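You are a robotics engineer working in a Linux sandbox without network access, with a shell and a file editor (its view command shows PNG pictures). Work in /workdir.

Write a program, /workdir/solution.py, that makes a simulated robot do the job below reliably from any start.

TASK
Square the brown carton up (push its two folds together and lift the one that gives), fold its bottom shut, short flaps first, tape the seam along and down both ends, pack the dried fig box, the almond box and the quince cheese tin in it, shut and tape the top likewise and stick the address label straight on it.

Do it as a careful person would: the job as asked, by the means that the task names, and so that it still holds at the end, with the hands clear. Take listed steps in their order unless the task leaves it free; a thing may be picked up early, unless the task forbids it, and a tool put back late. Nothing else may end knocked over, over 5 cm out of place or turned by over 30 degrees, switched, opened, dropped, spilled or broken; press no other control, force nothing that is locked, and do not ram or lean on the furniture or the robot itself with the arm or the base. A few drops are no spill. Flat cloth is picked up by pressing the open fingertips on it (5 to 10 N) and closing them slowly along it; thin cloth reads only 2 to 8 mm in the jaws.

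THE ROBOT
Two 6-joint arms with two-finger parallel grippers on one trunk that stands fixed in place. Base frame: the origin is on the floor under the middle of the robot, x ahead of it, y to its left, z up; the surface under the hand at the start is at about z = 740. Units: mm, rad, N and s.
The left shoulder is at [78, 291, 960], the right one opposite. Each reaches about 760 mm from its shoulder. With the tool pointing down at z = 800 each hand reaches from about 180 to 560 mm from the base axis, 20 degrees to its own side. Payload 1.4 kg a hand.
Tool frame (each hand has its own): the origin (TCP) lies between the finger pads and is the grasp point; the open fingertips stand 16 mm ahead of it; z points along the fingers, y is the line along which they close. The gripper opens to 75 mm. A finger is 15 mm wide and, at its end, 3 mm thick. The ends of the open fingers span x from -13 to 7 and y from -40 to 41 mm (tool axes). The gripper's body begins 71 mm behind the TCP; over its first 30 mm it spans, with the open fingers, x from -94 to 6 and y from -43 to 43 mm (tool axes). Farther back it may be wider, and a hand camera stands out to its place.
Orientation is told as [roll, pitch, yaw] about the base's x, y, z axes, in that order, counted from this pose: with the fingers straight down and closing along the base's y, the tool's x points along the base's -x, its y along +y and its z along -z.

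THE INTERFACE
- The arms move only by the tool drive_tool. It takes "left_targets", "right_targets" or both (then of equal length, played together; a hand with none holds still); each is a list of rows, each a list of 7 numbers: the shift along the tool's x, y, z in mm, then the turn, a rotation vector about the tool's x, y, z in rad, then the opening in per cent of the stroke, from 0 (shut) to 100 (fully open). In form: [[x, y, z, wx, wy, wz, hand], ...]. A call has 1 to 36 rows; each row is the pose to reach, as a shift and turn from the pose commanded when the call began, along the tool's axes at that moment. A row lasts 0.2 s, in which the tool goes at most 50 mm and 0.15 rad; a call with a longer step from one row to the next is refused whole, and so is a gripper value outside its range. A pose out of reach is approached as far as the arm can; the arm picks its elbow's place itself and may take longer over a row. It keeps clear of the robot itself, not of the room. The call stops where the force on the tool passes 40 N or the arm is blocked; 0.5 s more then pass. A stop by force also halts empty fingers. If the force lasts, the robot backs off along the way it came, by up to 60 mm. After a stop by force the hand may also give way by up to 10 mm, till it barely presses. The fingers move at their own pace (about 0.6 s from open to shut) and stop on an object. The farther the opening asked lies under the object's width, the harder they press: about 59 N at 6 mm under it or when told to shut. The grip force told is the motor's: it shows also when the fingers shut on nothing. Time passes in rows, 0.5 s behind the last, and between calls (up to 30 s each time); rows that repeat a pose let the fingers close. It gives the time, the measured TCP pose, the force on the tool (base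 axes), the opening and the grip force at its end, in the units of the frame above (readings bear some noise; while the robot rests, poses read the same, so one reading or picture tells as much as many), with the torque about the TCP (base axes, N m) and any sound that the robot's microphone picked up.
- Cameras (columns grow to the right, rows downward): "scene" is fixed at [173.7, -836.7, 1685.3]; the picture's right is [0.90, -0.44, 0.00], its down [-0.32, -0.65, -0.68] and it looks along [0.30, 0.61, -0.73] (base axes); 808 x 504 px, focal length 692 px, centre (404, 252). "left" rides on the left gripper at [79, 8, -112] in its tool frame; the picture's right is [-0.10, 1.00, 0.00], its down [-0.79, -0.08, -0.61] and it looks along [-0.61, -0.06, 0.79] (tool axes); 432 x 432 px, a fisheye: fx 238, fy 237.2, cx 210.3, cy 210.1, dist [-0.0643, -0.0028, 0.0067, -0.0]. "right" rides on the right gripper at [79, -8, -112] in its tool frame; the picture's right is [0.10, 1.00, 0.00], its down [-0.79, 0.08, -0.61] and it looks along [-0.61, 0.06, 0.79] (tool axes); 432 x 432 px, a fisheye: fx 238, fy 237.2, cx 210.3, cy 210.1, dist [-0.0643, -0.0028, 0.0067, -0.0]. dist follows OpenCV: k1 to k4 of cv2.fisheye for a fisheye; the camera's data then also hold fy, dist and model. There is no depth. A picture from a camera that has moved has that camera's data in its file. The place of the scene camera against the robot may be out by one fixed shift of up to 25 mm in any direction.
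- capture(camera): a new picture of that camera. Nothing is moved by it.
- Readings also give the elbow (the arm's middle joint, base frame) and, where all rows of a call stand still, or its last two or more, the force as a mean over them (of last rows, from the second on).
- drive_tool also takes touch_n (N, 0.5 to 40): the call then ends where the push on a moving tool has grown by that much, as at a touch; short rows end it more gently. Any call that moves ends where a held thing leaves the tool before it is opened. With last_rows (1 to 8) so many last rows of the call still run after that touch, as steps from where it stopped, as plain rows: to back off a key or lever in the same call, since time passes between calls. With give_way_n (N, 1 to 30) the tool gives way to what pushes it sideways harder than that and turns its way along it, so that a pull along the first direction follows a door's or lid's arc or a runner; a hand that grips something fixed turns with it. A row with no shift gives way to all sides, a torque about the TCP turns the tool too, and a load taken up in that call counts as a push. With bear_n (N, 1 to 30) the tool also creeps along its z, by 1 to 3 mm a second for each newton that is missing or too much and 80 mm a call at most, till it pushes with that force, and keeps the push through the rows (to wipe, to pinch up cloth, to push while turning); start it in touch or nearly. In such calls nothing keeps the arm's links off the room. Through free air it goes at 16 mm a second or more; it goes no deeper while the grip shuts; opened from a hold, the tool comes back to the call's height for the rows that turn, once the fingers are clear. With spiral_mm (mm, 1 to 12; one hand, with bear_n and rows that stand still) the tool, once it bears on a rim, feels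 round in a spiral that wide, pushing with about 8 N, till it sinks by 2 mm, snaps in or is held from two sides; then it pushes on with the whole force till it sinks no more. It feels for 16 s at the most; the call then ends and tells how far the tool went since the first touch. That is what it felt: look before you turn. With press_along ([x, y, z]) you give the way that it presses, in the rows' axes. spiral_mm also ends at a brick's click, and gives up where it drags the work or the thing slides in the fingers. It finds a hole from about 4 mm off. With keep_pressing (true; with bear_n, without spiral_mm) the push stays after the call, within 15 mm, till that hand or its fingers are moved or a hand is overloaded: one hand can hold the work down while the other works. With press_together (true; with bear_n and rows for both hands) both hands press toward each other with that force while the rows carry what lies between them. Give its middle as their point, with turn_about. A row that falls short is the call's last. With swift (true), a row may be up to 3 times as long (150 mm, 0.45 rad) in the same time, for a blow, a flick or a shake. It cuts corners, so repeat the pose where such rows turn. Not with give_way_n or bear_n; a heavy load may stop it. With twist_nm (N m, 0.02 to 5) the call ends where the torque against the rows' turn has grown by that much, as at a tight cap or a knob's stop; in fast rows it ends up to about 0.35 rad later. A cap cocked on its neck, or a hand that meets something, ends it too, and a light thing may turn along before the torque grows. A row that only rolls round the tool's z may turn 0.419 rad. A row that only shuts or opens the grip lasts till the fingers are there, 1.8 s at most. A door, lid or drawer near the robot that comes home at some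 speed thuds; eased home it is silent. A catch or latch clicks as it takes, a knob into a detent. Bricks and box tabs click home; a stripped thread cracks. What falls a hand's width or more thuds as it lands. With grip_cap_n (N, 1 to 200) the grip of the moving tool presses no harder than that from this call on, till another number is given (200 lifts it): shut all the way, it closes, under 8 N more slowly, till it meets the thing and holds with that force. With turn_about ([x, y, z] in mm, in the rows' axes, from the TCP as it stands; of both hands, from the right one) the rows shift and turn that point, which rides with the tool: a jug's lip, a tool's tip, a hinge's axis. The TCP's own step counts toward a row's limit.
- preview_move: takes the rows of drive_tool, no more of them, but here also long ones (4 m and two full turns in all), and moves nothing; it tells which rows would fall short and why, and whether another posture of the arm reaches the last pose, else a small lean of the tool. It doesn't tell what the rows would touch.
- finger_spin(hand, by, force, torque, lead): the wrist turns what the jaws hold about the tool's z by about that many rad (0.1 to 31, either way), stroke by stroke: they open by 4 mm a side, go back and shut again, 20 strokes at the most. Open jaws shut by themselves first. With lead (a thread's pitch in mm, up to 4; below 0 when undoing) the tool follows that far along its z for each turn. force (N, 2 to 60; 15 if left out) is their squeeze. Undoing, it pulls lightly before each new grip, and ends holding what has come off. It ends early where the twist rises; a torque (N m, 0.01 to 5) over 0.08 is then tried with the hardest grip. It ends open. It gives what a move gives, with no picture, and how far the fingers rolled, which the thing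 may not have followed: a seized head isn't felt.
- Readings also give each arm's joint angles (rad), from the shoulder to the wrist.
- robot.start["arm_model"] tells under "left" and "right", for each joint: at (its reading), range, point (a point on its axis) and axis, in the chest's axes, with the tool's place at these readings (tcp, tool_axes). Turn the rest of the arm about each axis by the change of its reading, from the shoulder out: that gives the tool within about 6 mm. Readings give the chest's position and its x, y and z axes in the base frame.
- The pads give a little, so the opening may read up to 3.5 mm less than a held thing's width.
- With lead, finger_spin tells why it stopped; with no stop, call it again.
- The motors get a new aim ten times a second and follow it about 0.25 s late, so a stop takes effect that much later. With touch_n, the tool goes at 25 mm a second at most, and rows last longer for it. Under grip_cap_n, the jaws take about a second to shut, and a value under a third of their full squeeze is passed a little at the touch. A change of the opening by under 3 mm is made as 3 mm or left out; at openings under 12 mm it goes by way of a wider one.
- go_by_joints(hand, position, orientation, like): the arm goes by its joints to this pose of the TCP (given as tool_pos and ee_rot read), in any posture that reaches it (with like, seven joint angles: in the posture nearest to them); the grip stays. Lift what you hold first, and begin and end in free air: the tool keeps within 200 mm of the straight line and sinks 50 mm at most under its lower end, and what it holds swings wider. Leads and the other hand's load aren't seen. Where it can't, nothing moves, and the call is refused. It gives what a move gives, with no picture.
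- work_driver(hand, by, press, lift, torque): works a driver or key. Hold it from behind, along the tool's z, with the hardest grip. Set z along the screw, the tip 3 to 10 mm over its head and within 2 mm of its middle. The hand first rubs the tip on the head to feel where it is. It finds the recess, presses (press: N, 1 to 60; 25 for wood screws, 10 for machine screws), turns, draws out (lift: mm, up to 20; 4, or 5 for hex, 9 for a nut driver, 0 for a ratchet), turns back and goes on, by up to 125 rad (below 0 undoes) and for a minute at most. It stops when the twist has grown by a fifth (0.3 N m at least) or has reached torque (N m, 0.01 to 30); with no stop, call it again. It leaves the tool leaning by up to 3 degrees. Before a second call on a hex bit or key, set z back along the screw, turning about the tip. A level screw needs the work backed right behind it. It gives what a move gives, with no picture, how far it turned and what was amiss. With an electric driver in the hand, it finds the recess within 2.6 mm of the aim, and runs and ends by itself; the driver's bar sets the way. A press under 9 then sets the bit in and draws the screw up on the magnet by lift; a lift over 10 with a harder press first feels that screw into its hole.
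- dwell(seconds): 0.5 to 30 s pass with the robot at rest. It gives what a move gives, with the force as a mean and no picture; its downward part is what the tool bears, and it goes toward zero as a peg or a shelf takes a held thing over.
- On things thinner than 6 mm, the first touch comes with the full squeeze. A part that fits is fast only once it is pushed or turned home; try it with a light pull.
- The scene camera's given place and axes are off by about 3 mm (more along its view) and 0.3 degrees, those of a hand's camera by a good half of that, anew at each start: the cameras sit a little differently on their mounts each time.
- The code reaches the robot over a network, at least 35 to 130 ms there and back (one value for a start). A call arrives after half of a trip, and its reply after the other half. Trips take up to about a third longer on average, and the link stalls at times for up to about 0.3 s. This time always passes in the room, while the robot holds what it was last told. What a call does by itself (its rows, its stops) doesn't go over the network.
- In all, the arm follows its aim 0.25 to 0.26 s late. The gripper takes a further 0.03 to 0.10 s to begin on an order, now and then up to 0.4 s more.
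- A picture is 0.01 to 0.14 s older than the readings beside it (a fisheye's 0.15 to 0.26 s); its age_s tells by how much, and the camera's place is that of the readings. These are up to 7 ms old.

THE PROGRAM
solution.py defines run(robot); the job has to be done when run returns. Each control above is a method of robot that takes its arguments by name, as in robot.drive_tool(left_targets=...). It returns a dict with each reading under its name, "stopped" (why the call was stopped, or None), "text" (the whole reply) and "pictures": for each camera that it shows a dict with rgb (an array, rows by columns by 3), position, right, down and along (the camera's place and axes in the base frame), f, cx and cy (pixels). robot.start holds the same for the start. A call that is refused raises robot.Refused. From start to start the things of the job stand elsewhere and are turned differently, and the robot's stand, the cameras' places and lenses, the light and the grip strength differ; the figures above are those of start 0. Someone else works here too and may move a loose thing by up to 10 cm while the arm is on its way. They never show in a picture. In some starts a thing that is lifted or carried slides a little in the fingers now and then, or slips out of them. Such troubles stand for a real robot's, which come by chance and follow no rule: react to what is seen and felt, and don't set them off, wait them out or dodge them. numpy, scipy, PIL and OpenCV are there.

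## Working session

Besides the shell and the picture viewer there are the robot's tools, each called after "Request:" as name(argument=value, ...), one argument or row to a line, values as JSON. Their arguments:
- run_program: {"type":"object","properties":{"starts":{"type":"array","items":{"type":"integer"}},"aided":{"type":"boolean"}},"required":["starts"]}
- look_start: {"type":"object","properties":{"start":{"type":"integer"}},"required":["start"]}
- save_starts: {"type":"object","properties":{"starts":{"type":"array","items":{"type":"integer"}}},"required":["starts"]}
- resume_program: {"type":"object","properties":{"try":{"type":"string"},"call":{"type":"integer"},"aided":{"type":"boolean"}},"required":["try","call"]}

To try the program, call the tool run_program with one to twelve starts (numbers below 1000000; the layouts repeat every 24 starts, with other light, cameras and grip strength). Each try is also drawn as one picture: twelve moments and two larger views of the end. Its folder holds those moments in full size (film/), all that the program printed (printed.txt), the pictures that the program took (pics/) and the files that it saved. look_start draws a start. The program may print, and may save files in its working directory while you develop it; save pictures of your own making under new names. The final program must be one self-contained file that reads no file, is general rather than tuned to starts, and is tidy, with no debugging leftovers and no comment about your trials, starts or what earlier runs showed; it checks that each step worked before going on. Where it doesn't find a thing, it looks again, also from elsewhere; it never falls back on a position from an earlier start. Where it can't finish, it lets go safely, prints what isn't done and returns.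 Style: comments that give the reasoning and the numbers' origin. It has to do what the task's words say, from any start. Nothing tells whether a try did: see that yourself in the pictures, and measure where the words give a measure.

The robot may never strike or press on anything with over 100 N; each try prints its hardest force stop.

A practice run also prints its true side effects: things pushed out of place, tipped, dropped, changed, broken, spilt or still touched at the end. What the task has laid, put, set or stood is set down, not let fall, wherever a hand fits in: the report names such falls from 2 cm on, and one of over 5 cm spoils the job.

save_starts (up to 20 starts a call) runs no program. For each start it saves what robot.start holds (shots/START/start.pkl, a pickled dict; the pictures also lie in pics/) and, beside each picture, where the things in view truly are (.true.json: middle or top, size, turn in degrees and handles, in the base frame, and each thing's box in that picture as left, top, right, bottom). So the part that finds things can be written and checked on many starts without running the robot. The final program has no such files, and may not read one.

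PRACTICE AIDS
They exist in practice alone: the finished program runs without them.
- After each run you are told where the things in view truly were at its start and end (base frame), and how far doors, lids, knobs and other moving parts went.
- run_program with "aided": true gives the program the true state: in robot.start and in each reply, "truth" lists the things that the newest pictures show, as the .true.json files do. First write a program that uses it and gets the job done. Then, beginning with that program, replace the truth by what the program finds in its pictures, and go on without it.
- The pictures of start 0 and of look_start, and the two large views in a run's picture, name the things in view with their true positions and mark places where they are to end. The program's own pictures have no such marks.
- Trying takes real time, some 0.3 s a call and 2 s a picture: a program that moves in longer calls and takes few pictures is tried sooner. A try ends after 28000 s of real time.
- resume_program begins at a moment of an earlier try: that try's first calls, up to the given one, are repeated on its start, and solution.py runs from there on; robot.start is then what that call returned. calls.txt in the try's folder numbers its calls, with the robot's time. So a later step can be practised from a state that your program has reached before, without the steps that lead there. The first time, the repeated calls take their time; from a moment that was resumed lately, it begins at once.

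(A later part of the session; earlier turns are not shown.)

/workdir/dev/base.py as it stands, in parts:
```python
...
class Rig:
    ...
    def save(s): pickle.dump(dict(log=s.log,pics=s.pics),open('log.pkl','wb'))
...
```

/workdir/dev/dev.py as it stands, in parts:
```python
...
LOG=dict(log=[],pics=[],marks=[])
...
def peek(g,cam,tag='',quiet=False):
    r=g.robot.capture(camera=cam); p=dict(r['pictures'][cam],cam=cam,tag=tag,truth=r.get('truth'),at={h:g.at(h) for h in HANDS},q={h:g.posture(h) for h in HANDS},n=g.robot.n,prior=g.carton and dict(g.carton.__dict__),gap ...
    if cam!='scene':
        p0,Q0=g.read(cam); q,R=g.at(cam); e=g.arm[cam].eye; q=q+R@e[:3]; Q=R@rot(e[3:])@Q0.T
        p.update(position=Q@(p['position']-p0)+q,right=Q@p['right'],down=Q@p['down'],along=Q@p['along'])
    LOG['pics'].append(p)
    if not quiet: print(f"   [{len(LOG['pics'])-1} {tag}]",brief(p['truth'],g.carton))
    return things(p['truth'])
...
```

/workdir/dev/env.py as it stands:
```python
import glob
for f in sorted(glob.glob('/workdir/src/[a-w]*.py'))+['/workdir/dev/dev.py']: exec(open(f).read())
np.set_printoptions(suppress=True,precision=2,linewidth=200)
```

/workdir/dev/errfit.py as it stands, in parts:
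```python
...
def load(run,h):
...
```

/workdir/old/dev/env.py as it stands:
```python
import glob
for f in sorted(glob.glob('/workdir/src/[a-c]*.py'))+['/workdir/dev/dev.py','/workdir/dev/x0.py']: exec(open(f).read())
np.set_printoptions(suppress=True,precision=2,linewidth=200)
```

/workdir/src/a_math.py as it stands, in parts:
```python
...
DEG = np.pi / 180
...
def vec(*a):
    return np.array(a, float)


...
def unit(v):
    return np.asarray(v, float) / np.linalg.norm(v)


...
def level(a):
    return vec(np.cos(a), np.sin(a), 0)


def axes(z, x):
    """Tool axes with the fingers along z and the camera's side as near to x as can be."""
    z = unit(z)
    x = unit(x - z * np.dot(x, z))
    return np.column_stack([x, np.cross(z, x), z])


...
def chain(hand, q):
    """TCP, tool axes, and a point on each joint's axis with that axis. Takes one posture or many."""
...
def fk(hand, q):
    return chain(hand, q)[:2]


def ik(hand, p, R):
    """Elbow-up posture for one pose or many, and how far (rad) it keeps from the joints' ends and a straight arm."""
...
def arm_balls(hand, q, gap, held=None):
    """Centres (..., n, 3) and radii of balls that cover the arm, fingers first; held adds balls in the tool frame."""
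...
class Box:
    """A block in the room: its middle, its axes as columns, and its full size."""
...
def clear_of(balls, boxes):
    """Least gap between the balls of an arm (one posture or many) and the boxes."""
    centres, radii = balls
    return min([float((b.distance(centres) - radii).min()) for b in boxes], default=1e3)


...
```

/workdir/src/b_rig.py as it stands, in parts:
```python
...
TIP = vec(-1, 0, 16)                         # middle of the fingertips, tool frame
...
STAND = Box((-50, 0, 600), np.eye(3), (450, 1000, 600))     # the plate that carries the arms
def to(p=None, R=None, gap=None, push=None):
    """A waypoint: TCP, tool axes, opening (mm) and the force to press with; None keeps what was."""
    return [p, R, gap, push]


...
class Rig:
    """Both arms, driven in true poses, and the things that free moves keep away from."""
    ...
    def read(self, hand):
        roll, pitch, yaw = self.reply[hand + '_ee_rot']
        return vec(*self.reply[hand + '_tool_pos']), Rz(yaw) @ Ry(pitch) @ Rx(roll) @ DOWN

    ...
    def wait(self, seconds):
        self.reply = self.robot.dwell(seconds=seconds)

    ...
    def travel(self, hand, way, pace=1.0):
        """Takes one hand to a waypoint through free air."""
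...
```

View /workdir/v/s.png

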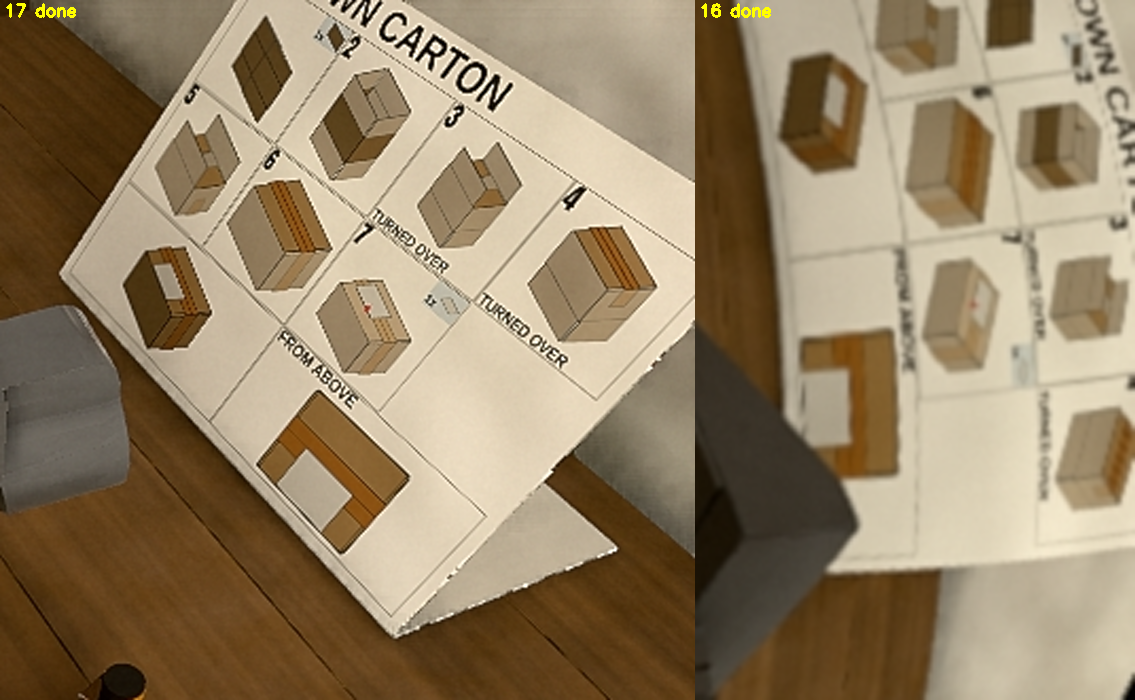

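View /workdir/runs/058_start6/film.png

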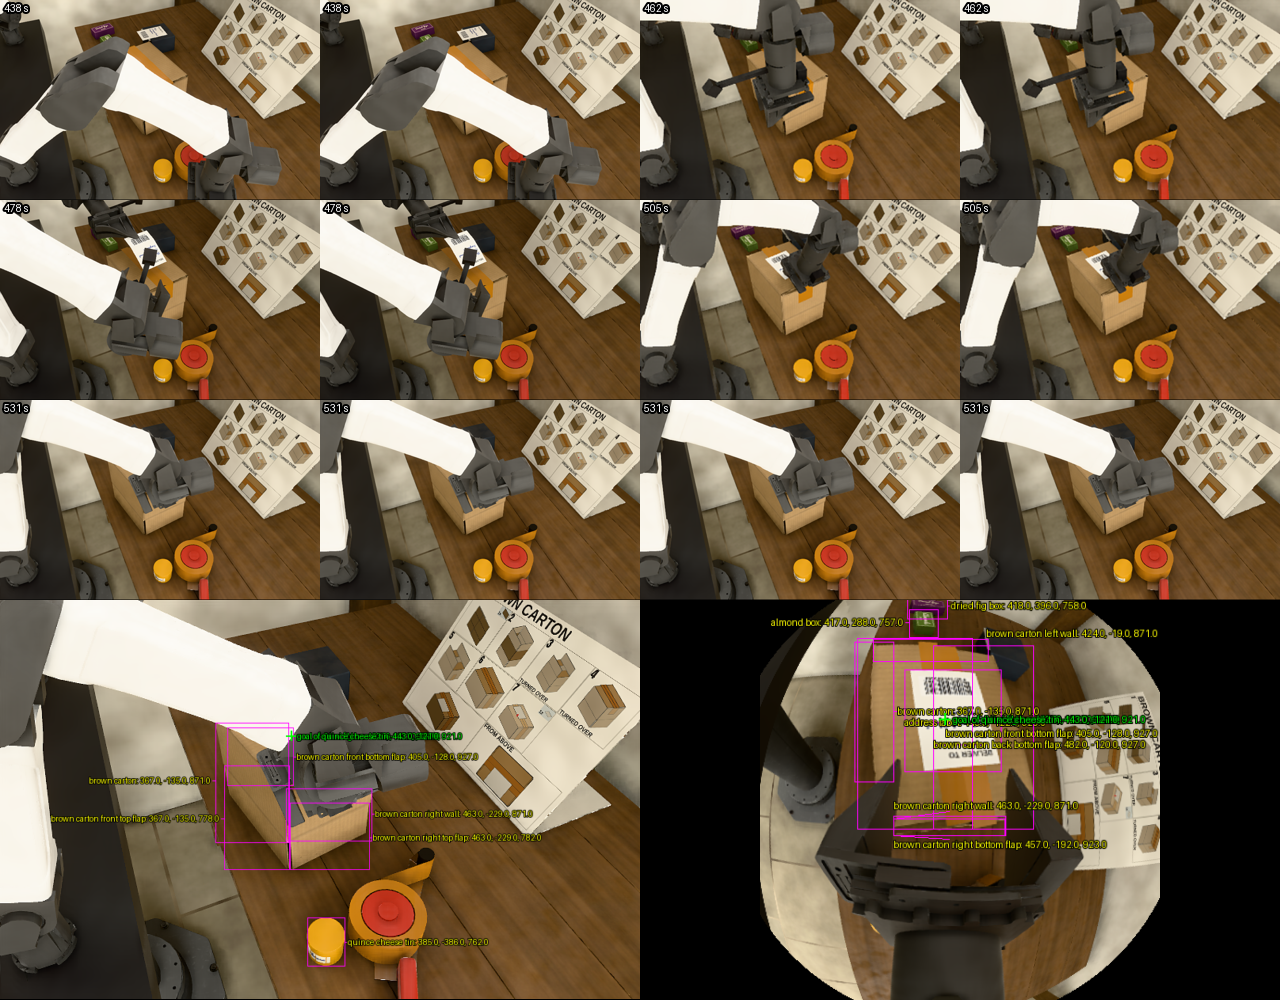

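```bash
cd /workdir; ls shots shots/0 shots/0/pics; python3 - <<'E'
import pickle,numpy as np,cv2
from PIL import Image
ims=[]
for s in range(24):
    d=pickle.load(open(f'shots/{s}/start.pkl','rb')); im=cv2.resize(d['pictures']['scene']['rgb'],(400,250),interpolation=cv2.INTER_AREA); cv2.putText(im,str(s),(4,20),0,.7,(255,255,0),2); ims.append(im)
Image.fromarray(np.vstack([np.hstack(ims[i:i+4]) for i in range(0,24,4)])).save('v/s.png')
E
cat dev/lay.py; python3 dev/lay.py; ls v
```

```text
shots:
0
1
10
11
12
13
14
15
16
17
18
19
2
20
21
22
23
3
4
5
6
7
8
9

shots/0:
pics
start.pkl

shots/0/pics:
000_left.json
000_left.png
000_left.true.json
000_right.json
000_right.png
000_right.true.json
000_scene.json
000_scene.png
000_scene.true.json
import json,glob,pickle,numpy as np,cv2,sys
exec(open('/workdir/dev/base.py').read())
def truth(s):
    T={}
    for f in sorted(glob.glob(f'/workdir/shots/{s}/pics/*.true.json')):
        d=json.load(open(f))
        for t in (d['things'] if isinstance(d,dict) and 'things' in d else d): T[t['name']]=t
    return T
def carton_pose(T):
    bw=T['brown carton back wall']; u=np.cross(Z,-vec(*bw['axis'])); c=vec(*bw['pivot'])+u*180
    return c[:2],np.arctan2(u[1],u[0])-np.pi/2
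if __name__=='__main__':
    ims=[]
    for s in range(24):
        T=truth(s); st=pickle.load(open(f'/workdir/shots/{s}/start.pkl','rb'))
        k=3.3; im=ortho(st['pictures']['scene'],100,900,-700,600,740,k).copy()
        px=lambda p:(int((600-p[1])/k),int((900-p[0])/k))
        def box(c,a,l,w,col):
            A=Rz(a)[:2,:2]; cv2.polylines(im,[np.array([px(np.array(c[:2])+A@vec(i*l/2,j*w/2)) for i,j in((1,1),(1,-1),(-1,-1),(-1,1))])],True,col,1)
        c,a=carton_pose(T); box(c,a,262,360,(0,255,255))
        out=f'{s:2d} c {c.round()} {a/D:.0f}'
        for n in('dried fig box','almond box','quince cheese tin','label feeder','red tape gun'):
            if n in T:
                t=T[n]; box(t['centre'],t['yaw']*D,*t['size'][:2],(255,255,0)); out+=f" {n[:3]} {(Rz(-a)[:2,:2]@(np.array(t['centre'][:2])-c)).round()}"
        print(out)
        for y in(300,-300): cv2.circle(im,px((60,y)),int(490/k),(255,0,0),1)
        cv2.putText(im,str(s),(3,15),0,.6,(255,255,255),2); ims.append(im)
    from PIL import Image
    Image.fromarray(np.vstack([np.hstack(ims[i:i+4]) for i in range(0,24,4)])).save('/workdir/v/s.png')
 0 c [490. -80.] 0 dri [-124.  259.] alm [-55. 420.] qui [-105. -255.]
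 1 c [402. -82.] 10 dri [-54. 354.] alm [ 84. 265.] qui [-188. -197.] lab [215. 321.] red [  -3. -276.]
 2 c [475. -73.] 61 dri [189. 227.] alm [282. 167.] qui [-179.  -28.] lab [342.  71.]
 3 c [ 460. -153.] -18 dri [-150.  205.] alm [-211.  321.] qui [ -55. -225.] lab [-77. 391.] red [ 161. -320.]
 4 c [373. -78.] -14 dri [-18. 315.] alm [-114.  412.] qui [ -16. -242.]
 5 c [ 532. -125.] 31 dri [ 85. 343.] alm [200. 422.] qui [-162.  -28.]
 6 c [ 490. -130.] 0 dri [-137.  243.] alm [-73. 418.] qui [-105. -255.] lab [131. 330.]
 7 c [418. -52.] -6 dri [-94. 295.] alm [-137.  432.] qui [ -57. -205.] lab [113. 356.]
 8 c [490. -30.] 0 dri [-24. 435.] alm [-104.  262.] qui [-105. -255.]
 9 c [ 459. -101.] -1 dri [-15. 246.] alm [125. 248.] qui [-107. -202.]
10 c [ 363. -175.] 6 dri [154. 323.] alm [ 67. 452.] qui [ -34. -216.]
11 c [456. -70.] 7 dri [ 11. 295.] alm [-37. 409.] qui [-168. -192.] lab [208. 315.]
12 c [ 440. -130.] 0 dri [-20. 237.] alm [-140.  329.] qui [-105. -255.] lab [131. 330.]
13 c [447. -98.] -94 dri [-291.  -11.] alm [-455. -105.] qui [ 219. -111.]
14 c [465. -73.] 9 dri [ 83. 257.] alm [180. 374.] qui [ -85. -258.]
15 c [490. -80.] 0 dri [-106.  255.] alm [-62. 427.] qui [-105. -255.]
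16 c [434. -54.] -21 dri [-129.  253.] alm [-281.  313.] qui [ -55. -270.] lab [-46. 361.]
17 c [ 490. -106.] -19 dri [-161.  236.] alm [-257.  264.] qui [ -74. -260.] red [  66. -354.]
18 c [471. -18.] 16 dri [ 18. 298.] alm [-31. 418.] qui [-221. -180.]
19 c [470. -50.] -18 dri [-128.  234.] alm [-222.  418.] qui [ -17. -206.]
20 c [415.   8.] -12 dri [-128.  288.] alm [ 31. 298.] qui [ -38. -333.] lab [164. 264.]
21 c [506. -55.] 31 dri [ 76. 317.] alm [247. 430.] qui [-222. -122.] lab [301. 203.]
22 c [511. -52.] 30 dri [ 87. 263.] alm [101. 396.] qui [-234. -140.] lab [284. 207.]
23 c [461. -62.] 20 dri [  2. 337.] alm [ 97. 401.] qui [-185. -147.] lab [256. 339.]
all0.png
all1.png
all2.png
all3.png
o.png
rest.png
s.png
s0.png
s0card.png
s0gun.png
```

View /workdir/v/s.png

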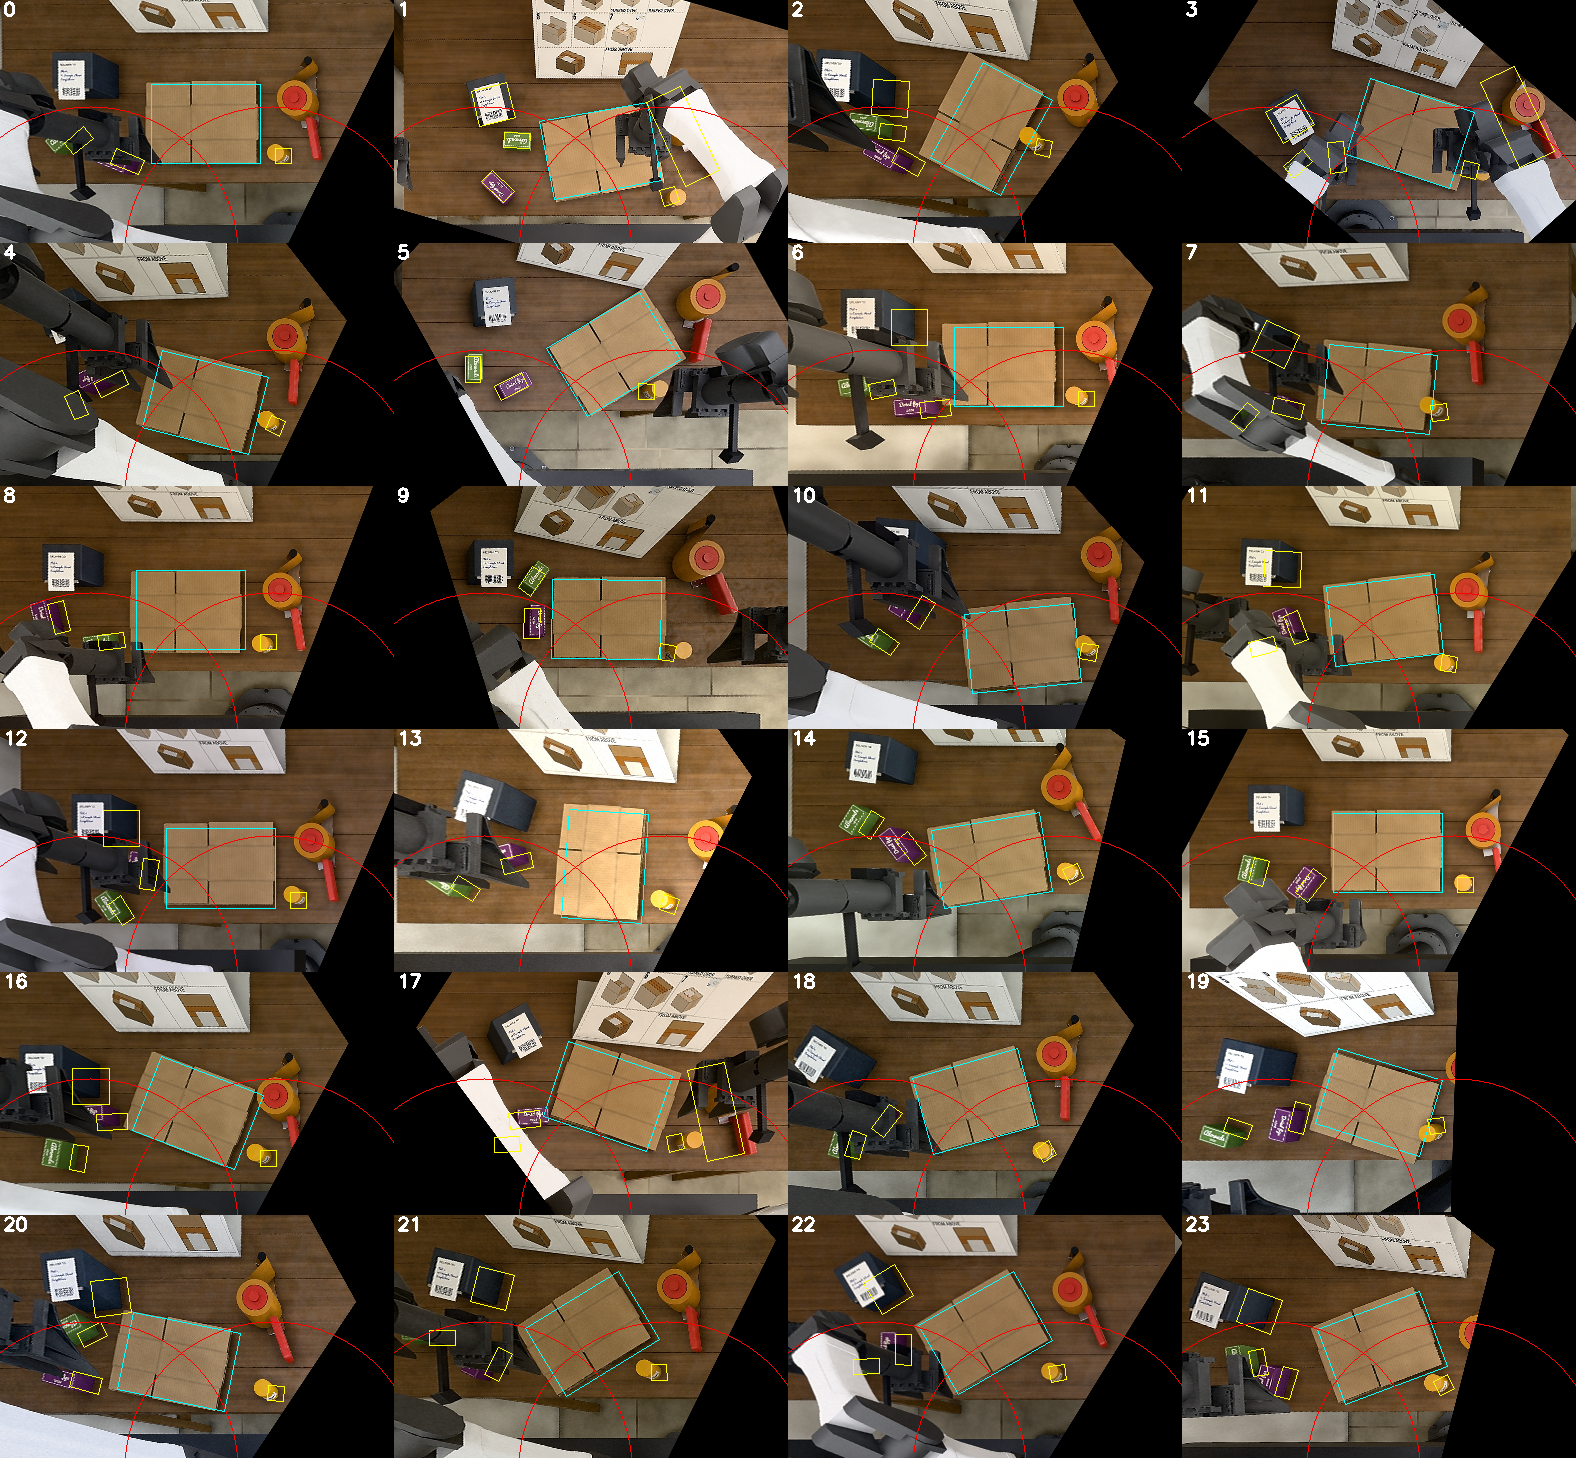

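```bash
cd /workdir && cat > dev/pick_survey.py <<'E'
exec(open('/workdir/dev/env.py').read())
rng=np.random.default_rng(0); h='left'; eye=vec(79,8,-112); sight=vec(-np.sin(14*DEG),0,np.cos(14*DEG))
slab=[Box((600,0,740),np.eye(3),(900,1400,200)),Box((900,0,800),np.eye(3),(520,1400,460))]
def cand(target,dist,n):
    out=[]
    while len(out)<n:
        d=unit(vec(rng.normal(0,.5),rng.normal(0,.5),-1))
        if d[2]>-.62: continue
        R=axes(d,level(rng.uniform(0,2*np.pi)))@axes(sight,X).T; p=target-d*rng.uniform(*dist)-R@eye
        q,m=ik(h,p,R)
        if m<.2: continue
        b=arm_balls(h,q,75)
        if clear_of(b,slab)<25 or (b[0][:,1]-b[1]).min()<-130 or clear_of((b[0][:-13],b[1][:-13]),[STAND])<40: continue
        out.append(q)
    return np.array(out)
def J(q,spot):
    p,R,P,A=chain(h,q); c=p+R@spot; K=np.zeros((6,15))
    K[:3,:6]=np.cross(A,c-P).T; K[3:,:6]=A.T; K[:3,6:9]=np.eye(3); K[:3,9:12]=R; K[3:,12:]=R
    K[:3,12:]=np.array([np.cross(R[:,i],c-p) for i in range(3)]).T
    return K
prior=np.r_[vec(.7,.7,.7,4,1.5,1.5)*DEG,[10]*3,[1.7]*3,[.2*DEG]*3]
def info(q):
    K=J(q,eye); N=K[:,:6]@np.diag((vec(.1,.12,.12,.2,.15,.12)*DEG)**2)@K[:,:6].T+np.diag([.7**2]*3+[.002**2]*3)
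    return K.T@np.linalg.inv(N)@K
work=[]
while len(work)<150:
    R=axes(vec(rng.normal(.3,.5),rng.normal(-.2,.5),-1),level(rng.uniform(0,7))); q,m=ik(h,vec(rng.uniform(330,560),rng.uniform(-100,350),rng.uniform(760,1000)),R)
    if m>.1: K=J(q,TIP)[:3]; K[:,9:]=0; work.append(K)
W=sum(K.T@K for K in work)/len(work)
C=cand(vec(450,20,745),(300,400),500); S=cand(vec(500,260,745),(350,430),150); IC=[info(q) for q in C]; IS=[info(q) for q in S]
for n in (3,4,5,6):
  best=None
  for trial in range(6):
    s=list(rng.integers(0,500,n)); side=int(rng.integers(150))
    f=lambda I:np.sqrt(np.trace(W@np.linalg.inv(I+np.diag(prior**-2.))))
    for it in range(3):
        for k in range(n):
            rest=sum(IC[i] for j,i in enumerate(s) if j!=k)+.3*IS[side]; s[k]=int(np.argmin([f(rest+I) for I in IC]))
        rest=sum(IC[i] for i in s); side=int(np.argmin([f(rest+.3*I) for I in IS]))
    v=f(rest+.3*IS[side])
    if best is None or v<best[0]: best=v,list(s),side
  print(n,best[0]); 
  for q in list(C[best[1]])+[S[best[2]]]: p,R=fk(h,q); print('   ',np.round(q,2).tolist(),np.round(p),np.round(p+R@eye))
E
python3 dev/pick_survey.py
```

```text
3 1.6755869773314012
    [0.13, 0.53, 1.26, 1.32, 0.96, -1.5] [457. 189. 957.] [ 475.  317. 1003.]
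    [0.67, 0.72, 1.06, 1.28, 1.78, 1.67] [424.   1. 925.] [ 355.  -73. 1017.]
    [-0.14, -0.09, 2.56, 0.22, 0.77, 1.62] [345. 189. 927.] [ 279.  205. 1047.]
    [1.14, 0.45, 1.91, 1.12, 2.49, -0.48] [301. 125. 929.] [ 232.  124. 1048.]
4 1.4919285605286963
    [-0.14, -0.09, 2.56, 0.22, 0.77, 1.62] [345. 189. 927.] [ 279.  205. 1047.]
    [0.13, 0.53, 1.26, 1.32, 0.96, -1.5] [457. 189. 957.] [ 475.  317. 1003.]
    [1.17, -0.08, 2.22, 0.57, 2.12, -0.93] [283.  73. 952.] [ 247.  157. 1054.]
    [0.67, 0.72, 1.06, 1.28, 1.78, 1.67] [424.   1. 925.] [ 355.  -73. 1017.]
    [0.9, 0.42, 1.82, 1.09, 2.36, -1.8] [384. 128. 935.] [ 395.   72. 1060.]
5 1.3463442275535928
    [0.81, 0.85, 0.87, 1.3, 1.89, 0.57] [399. -13. 916.] [ 293.   -1. 1002.]
    [0.05, -0.24, 2.65, 0.05, 0.96, 1.11] [322. 160. 915.] [208. 174. 990.]
    [1.04, 0.29, 2.01, 0.54, 2.02, -1.7] [349.  26. 899.] [ 356.   55. 1033.]
    [0.13, 0.53, 1.26, 1.32, 0.96, -1.5] [457. 189. 957.] [ 475.  317. 1003.]
    [0.08, 0.9, 1.1, 1.32, 0.95, 1.65] [494. 132. 898.] [ 515.  130. 1033.]
    [1.14, 0.45, 1.91, 1.12, 2.49, -0.48] [301. 125. 929.] [ 232.  124. 1048.]
6 1.2381178782692324
    [-0.09, -0.08, 2.56, 0.18, 0.82, 1.83] [355. 181. 924.] [ 303.  196. 1050.]
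    [0.05, -0.24, 2.65, 0.05, 0.96, 1.11] [322. 160. 915.] [208. 174. 990.]
    [0.92, 0.4, 1.32, 1.24, 1.96, 1.63] [334. -22. 988.] [ 232.  -79. 1060.]
    [1.09, 0.45, 1.78, 0.74, 2.08, -1.54] [351.   5. 899.] [ 356.   26. 1034.]
    [0.13, 0.53, 1.26, 1.32, 0.96, -1.5] [457. 189. 957.] [ 475.  317. 1003.]
    [0.08, 0.9, 1.1, 1.32, 0.95, 1.65] [494. 132. 898.] [ 515.  130. 1033.]
    [1.14, 0.45, 1.91, 1.12, 2.49, -0.48] [301. 125. 929.] [ 232.  124. 1048.]
```

```bash
cd /workdir && cat > dev/z1.py <<'E'
SURVEY=np.array([[0.81,0.85,0.87,1.3,1.89,0.57],[0.05,-0.24,2.65,0.05,0.96,1.11],[0.08,0.9,1.1,1.32,0.95,1.65],[0.13,0.53,1.26,1.32,0.96,-1.5],[1.04,0.29,2.01,0.54,2.02,-1.7],[1.14,0.45,1.91,1.12,2.49,-0.48],[-0.15,0.0,1.75,1.0,1.5,0]])
def exp(robot,st):
    t0=_time.time(); print('real start',t0%10000)
    g=Rig(robot); g.things={'slab':Box((600,0,740),np.eye(3),(900,1400,180)),'wall':Box((900,0,800),np.eye(3),(520,1400,460))}
    LOG['start']={k:v for k,v in robot.start.items()}
    g.travel('left',to(*fk('left',SURVEY[-1])))
    for h in ('right','left'):
        for q in SURVEY:
            g.travel(h,to(*fk(h,q))); g.wait(.5); peek(g,h,'survey',True); LOG['pics'][-1].update(read=g.read(h),sense=g.arm[h].sense)
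    peek(g,'scene','scene',True)
    c0=_time.process_time(); a=np.random.rand(300,300)
    for k in range(200): a=np.sin(a)
    print('real end',_time.time()%10000,'sim',g.reply['time'],'cpu',_time.process_time()-c0)
    import os; print(os.cpu_count(),os.getcwd())
E
dev/B dev/z1.py
```

```text
real start 9935.508794546127
Traceback (most recent call last):
  File "/workdir/dev/fake.py", line 35, in <module>
    spy=ns['Spy'](Fake()); ns['exp'](spy,pickle.loads(ns['ST']) if ns['ST'] else None)
                           ~~~~~~~~~^^^^^^^^^^^^^^^^^^^^^^^^^^^^^^^^^^^^^^^^^^^^^^^^^^
  File "<string>", line 1377, in exp
IndexError: list index out of range
```

Request:
run_program(
  starts=[0,1,2,3,4,5,6,7,8,9,10,13],
  aided=true,
)

```text
start 0: the program ran to its end; ended at 74 s after 48 calls; force stops 0; side effects: none; picture: runs/059_start0/film.png
truly, at the start (base frame, mm): dried fig box middle [366.0, 179.0, 758.0], turned -112.0 degrees; brown carton inside top [440.0, -5.0, 818.0], turned -90.0 degrees; almond box middle [435.0, 340.0, 757.0], turned -50.0 degrees; quince cheese tin middle [385.0, -335.0, 762.0], turned -90.0 degrees; address label middle [595.0, 250.0, 815.0], turned -90.0 degrees; brown carton back bottom flap middle [396.0, -155.0, 751.0], turned to 0.0 degrees (shut 90.0, open 0.0); brown carton right bottom flap middle [400.0, -185.0, 744.0], turned to -0.0 degrees (shut 90.0, open 0.0); brown carton front bottom flap middle [396.0, -5.0, 742.0], turned to 0.0 degrees (shut 90.0, open 0.0); brown carton left bottom flap middle [400.0, 25.0, 748.0], turned to 0.0 degrees (shut 90.0, open 0.0); brown carton back wall middle [490.0, -155.0, 751.0], turned to 178.0 degrees (shut 90.0, open 0.0); brown carton right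 wall middle [490.0, -185.0, 744.0], turned to 2.0 degrees (shut 90.0, open 0.0); brown carton left wall middle [490.0, 25.0, 748.0], turned to 2.0 degrees (shut 90.0, open 0.0); brown carton back top flap middle [584.0, -155.0, 751.0], turned to 0.0 degrees (shut 90.0, open 0.0); brown carton right top flap middle [580.0, -185.0, 744.0], turned to -0.0 degrees (shut 90.0, open 0.0); brown carton front top flap middle [584.0, -5.0, 742.0], turned to 0.0 degrees (shut 90.0, open 0.0); brown carton left top flap middle [580.0, 25.0, 748.0], turned to 0.0 degrees (shut 90.0, open 0.0)
truly, at the end (base frame, mm): brown carton middle [490.0, -5.0, 742.0], turned -90.0 degrees; dried fig box middle [366.0, 179.0, 758.0], turned -112.0 degrees; brown carton inside top [440.0, -5.0, 818.0], turned -90.0 degrees; almond box middle [435.0, 340.0, 757.0], turned -50.0 degrees; quince cheese tin middle [385.0, -335.0, 762.0], turned -90.0 degrees; address label middle [595.0, 250.0, 815.0], turned -90.0 degrees; red tape gun middle [514.0, -416.0, 769.0], turned 10.0 degrees; brown carton right bottom flap middle [400.0, -185.0, 744.0], turned to -0.0 degrees (shut 90.0, open 0.0); brown carton back bottom flap middle [396.0, -155.0, 751.0], turned to 0.0 degrees (shut 90.0, open 0.0); brown carton right wall middle [490.0, -185.0, 744.0], turned to 2.0 degrees (shut 90.0, open 0.0); brown carton back wall middle [490.0, -155.0, 751.0], turned to 178.0 degrees (shut 90.0, open 0.0); label feeder middle [621.0, 250.0, 777.0], turned -90.0 degrees; brown carton right top flap middle [580.0, -185.0, 744.0], turned to -0.0 degrees (shut 90.0, open 0.0); brown carton back top flap middle [584.0, -155.0, 751.0], turned to 0.0 degrees (shut 90.0, open 0.0); brown carton left bottom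 flap middle [400.0, 25.0, 748.0], turned to 0.0 degrees (shut 90.0, open 0.0); brown carton left wall middle [490.0, 25.0, 748.0], turned to 2.0 degrees (shut 90.0, open 0.0)
truly, parts that move: brown carton back bottom flap turns from 90 (shut) to 0 (open) degrees: 0 at the start, 0 to 0 on the way, 0 at the end; brown carton right bottom flap turns from 90 (shut) to 0 (open) degrees: -0 at the start, -0 to -0 on the way, -0 at the end; brown carton front bottom flap turns from 90 (shut) to 0 (open) degrees: 0 at the start, 0 to 0 on the way, 0 at the end; brown carton left bottom flap turns from 90 (shut) to 0 (open) degrees: 0 at the start, 0 to 0 on the way, 0 at the end; brown carton back wall turns from 90 (shut) to 0 (open) degrees: 178 at the start, 178 to 178 on the way, 178 at the end; brown carton right wall turns from 90 (shut) to 0 (open) degrees: 2 at the start, 2 to 2 on the way, 2 at the end; brown carton left wall turns from 90 (shut) to 0 (open) degrees: 2 at the start, 2 to 2 on the way, 2 at the end; brown carton back top flap turns from 90 (shut) to 0 (open) degrees: 0 at the start, 0 to 0 on the way, 0 at the end

start 1: the program ran to its end; ended at 79 s after 48 calls; force stops 0; side effects: none; picture: runs/059_start1/film.png
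truly, at the start (base frame, mm): brown carton middle [390.0, -7.0, 742.0], turned -80.0 degrees; dried fig box middle [284.0, 257.0, 758.0], turned 46.0 degrees; brown carton inside top [341.0, -16.0, 818.0], turned -80.0 degrees; almond box middle [436.0, 194.0, 757.0], turned 87.0 degrees; quince cheese tin middle [252.0, -309.0, 762.0], turned -74.0 degrees; address label middle [530.0, 266.0, 815.0], turned -76.0 degrees; brown carton back bottom flap middle [324.0, -171.0, 751.0], turned to 0.0 degrees (shut 90.0, open 0.0); brown carton back wall middle [416.0, -154.0, 751.0], turned to 178.0 degrees (shut 90.0, open 0.0); brown carton front bottom flap middle [297.0, -23.0, 742.0], turned to 0.0 degrees (shut 90.0, open 0.0); brown carton left bottom flap middle [296.0, 7.0, 748.0], turned to 0.0 degrees (shut 90.0, open 0.0); brown carton left wall middle [385.0, 23.0, 748.0], turned to 2.0 degrees (shut 90.0, open 0.0); brown carton back top flap middle [508.0, -138.0, 751.0], turned to 0.0 degrees (shut 90.0, open 0.0); brown carton front top flap middle [482.0, 10.0, 742.0], turned to 0.0 degrees (shut 90.0, open 0.0); brown carton left top flap middle [473.0, 39.0, 748.0], turned to 0.0 degrees (shut 90.0, open 0.0); red tape gun middle [449.0, -354.0, 769.0], turned 25.0 degrees; label feeder middle [555.0, 273.0, 777.0], turned -76.0 degrees
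truly, at the end (base frame, mm): brown carton middle [390.0, -7.0, 742.0], turned -80.0 degrees; dried fig box middle [284.0, 257.0, 758.0], turned 46.0 degrees; brown carton inside top [341.0, -16.0, 818.0], turned -80.0 degrees; almond box middle [436.0, 194.0, 757.0], turned 87.0 degrees; quince cheese tin middle [252.0, -309.0, 762.0], turned -74.0 degrees; address label middle [530.0, 266.0, 815.0], turned -76.0 degrees; red tape gun middle [449.0, -354.0, 769.0], turned 25.0 degrees; label feeder middle [555.0, 273.0, 777.0], turned -76.0 degrees; brown carton right bottom flap middle [333.0, -200.0, 744.0], turned to -0.0 degrees (shut 90.0, open 0.0); brown carton back bottom flap middle [324.0, -171.0, 751.0], turned to 0.0 degrees (shut 90.0, open 0.0); brown carton back wall middle [416.0, -154.0, 751.0], turned to 178.0 degrees (shut 90.0, open 0.0); brown carton back top flap middle [508.0, -138.0, 751.0], turned to 0.0 degrees (shut 90.0, open 0.0); brown carton left top flap middle [473.0, 39.0, 748.0], turned to 0.0 degrees (shut 90.0, open 0.0); brown carton left wall middle [385.0, 23.0, 748.0], turned to 2.0 degrees (shut 90.0, open 0.0); brown carton front bottom flap middle [297.0, -23.0, 742.0], turned to 0.0 degrees (shut 90.0, open 0.0); brown carton left bottom flap middle [296.0, 7.0, 748.0], turned to 0.0 degrees (shut 90.0, open 0.0)
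truly, parts that move: brown carton back bottom flap turns from 90 (shut) to 0 (open) degrees: 0 at the start, 0 to 0 on the way, 0 at the end; brown carton back wall turns from 90 (shut) to 0 (open) degrees: 178 at the start, 178 to 178 on the way, 178 at the end; brown carton front bottom flap turns from 90 (shut) to 0 (open) degrees: 0 at the start, 0 to 0 on the way, 0 at the end; brown carton left bottom flap turns from 90 (shut) to 0 (open) degrees: 0 at the start, 0 to 0 on the way, 0 at the end; brown carton left wall turns from 90 (shut) to 0 (open) degrees: 2 at the start, 2 to 2 on the way, 2 at the end; brown carton back top flap turns from 90 (shut) to 0 (open) degrees: 0 at the start, 0 to 0 on the way, 0 at the end; brown carton front top flap turns from 90 (shut) to 0 (open) degrees: 0 at the start, 0 to 0 on the way, 0 at the end; brown carton left top flap turns from 90 (shut) to 0 (open) degrees: 0 at the start, 0 to 0 on the way, 0 at the end

start 2: the program ran to its end; ended at 74 s after 48 calls; force stops 0; side effects: none; picture: runs/059_start2/film.png
truly, at the start (base frame, mm): brown carton middle [409.0, -38.0, 742.0], turned -28.0 degrees; dried fig box middle [366.0, 202.0, 758.0], turned -120.0 degrees; brown carton inside top [386.0, -81.0, 818.0], turned -28.0 degrees; almond box middle [463.0, 255.0, 757.0], turned 82.0 degrees; quince cheese tin middle [413.0, -243.0, 762.0], turned -103.0 degrees; address label middle [550.0, 263.0, 815.0], turned -94.0 degrees; brown carton left bottom flap middle [340.0, -102.0, 748.0], turned to 0.0 degrees (shut 90.0, open 0.0); brown carton front bottom flap middle [365.0, -120.0, 742.0], turned to 0.0 degrees (shut 90.0, open 0.0); brown carton left wall middle [383.0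, -23.0, 748.0], turned to 2.0 degrees (shut 90.0, open 0.0); brown carton left top flap middle [426.0, 56.0, 748.0], turned to 0.0 degrees (shut 90.0, open 0.0); brown carton front top flap middle [454.0, 45.0, 742.0], turned to 0.0 degrees (shut 90.0, open 0.0); brown carton back bottom flap middle [496.0, -192.0, 751.0], turned to 0.0 degrees (shut 90.0, open 0.0); brown carton back wall middle [541.0, -109.0, 751.0], turned to 178.0 degrees (shut 90.0, open 0.0); brown carton right bottom flap middle [525.0, -203.0, 744.0], turned to -0.0 degrees (shut 90.0, open 0.0); brown carton back top flap middle [586.0, -27.0, 751.0], turned to 0.0 degrees (shut 90.0, open 0.0); label feeder middle [576.0, 262.0, 777.0], turned -94.0 degrees
truly, at the end (base frame, mm): brown carton middle [409.0, -38.0, 742.0], turned -28.0 degrees; dried fig box middle [366.0, 202.0, 758.0], turned -120.0 degrees; brown carton inside top [386.0, -81.0, 818.0], turned -28.0 degrees; almond box middle [463.0, 255.0, 757.0], turned 82.0 degrees; quince cheese tin middle [413.0, -243.0, 762.0], turned -103.0 degrees; address label middle [550.0, 263.0, 815.0], turned -94.0 degrees; red tape gun middle [482.0, -405.0, 769.0], turned 10.0 degrees; label feeder middle [576.0, 262.0, 777.0], turned -94.0 degrees; brown carton back bottom flap middle [496.0, -192.0, 751.0], turned to 0.0 degrees (shut 90.0, open 0.0); brown carton right bottom flap middle [525.0, -203.0, 744.0], turned to -0.0 degrees (shut 90.0, open 0.0); brown carton front bottom flap middle [365.0, -120.0, 742.0], turned to 0.0 degrees (shut 90.0, open 0.0); brown carton left bottom flap middle [340.0, -102.0, 748.0], turned to 0.0 degrees (shut 90.0, open 0.0); brown carton back wall middle [541.0, -109.0, 751.0], turned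 to 178.0 degrees (shut 90.0, open 0.0); brown carton left top flap middle [426.0, 56.0, 748.0], turned to 0.0 degrees (shut 90.0, open 0.0); brown carton front top flap middle [454.0, 45.0, 742.0], turned to 0.0 degrees (shut 90.0, open 0.0); brown carton left wall middle [383.0, -23.0, 748.0], turned to 2.0 degrees (shut 90.0, open 0.0)
truly, parts that move: brown carton left bottom flap turns from 90 (shut) to 0 (open) degrees: 0 at the start, 0 to 0 on the way, 0 at the end; brown carton front bottom flap turns from 90 (shut) to 0 (open) degrees: 0 at the start, 0 to 0 on the way, 0 at the end; brown carton left wall turns from 90 (shut) to 0 (open) degrees: 2 at the start, 2 to 2 on the way, 2 at the end; brown carton left top flap turns from 90 (shut) to 0 (open) degrees: 0 at the start, 0 to 0 on the way, 0 at the end; brown carton front top flap turns from 90 (shut) to 0 (open) degrees: 0 at the start, 0 to 0 on the way, 0 at the end; brown carton back bottom flap turns from 90 (shut) to 0 (open) degrees: 0 at the start, 0 to 0 on the way, 0 at the end; brown carton back wall turns from 90 (shut) to 0 (open) degrees: 178 at the start, 178 to 178 on the way, 178 at the end; brown carton right bottom flap turns from 90 (shut) to 0 (open) degrees: -0 at the start, -0 to -0 on the way, -0 at the end

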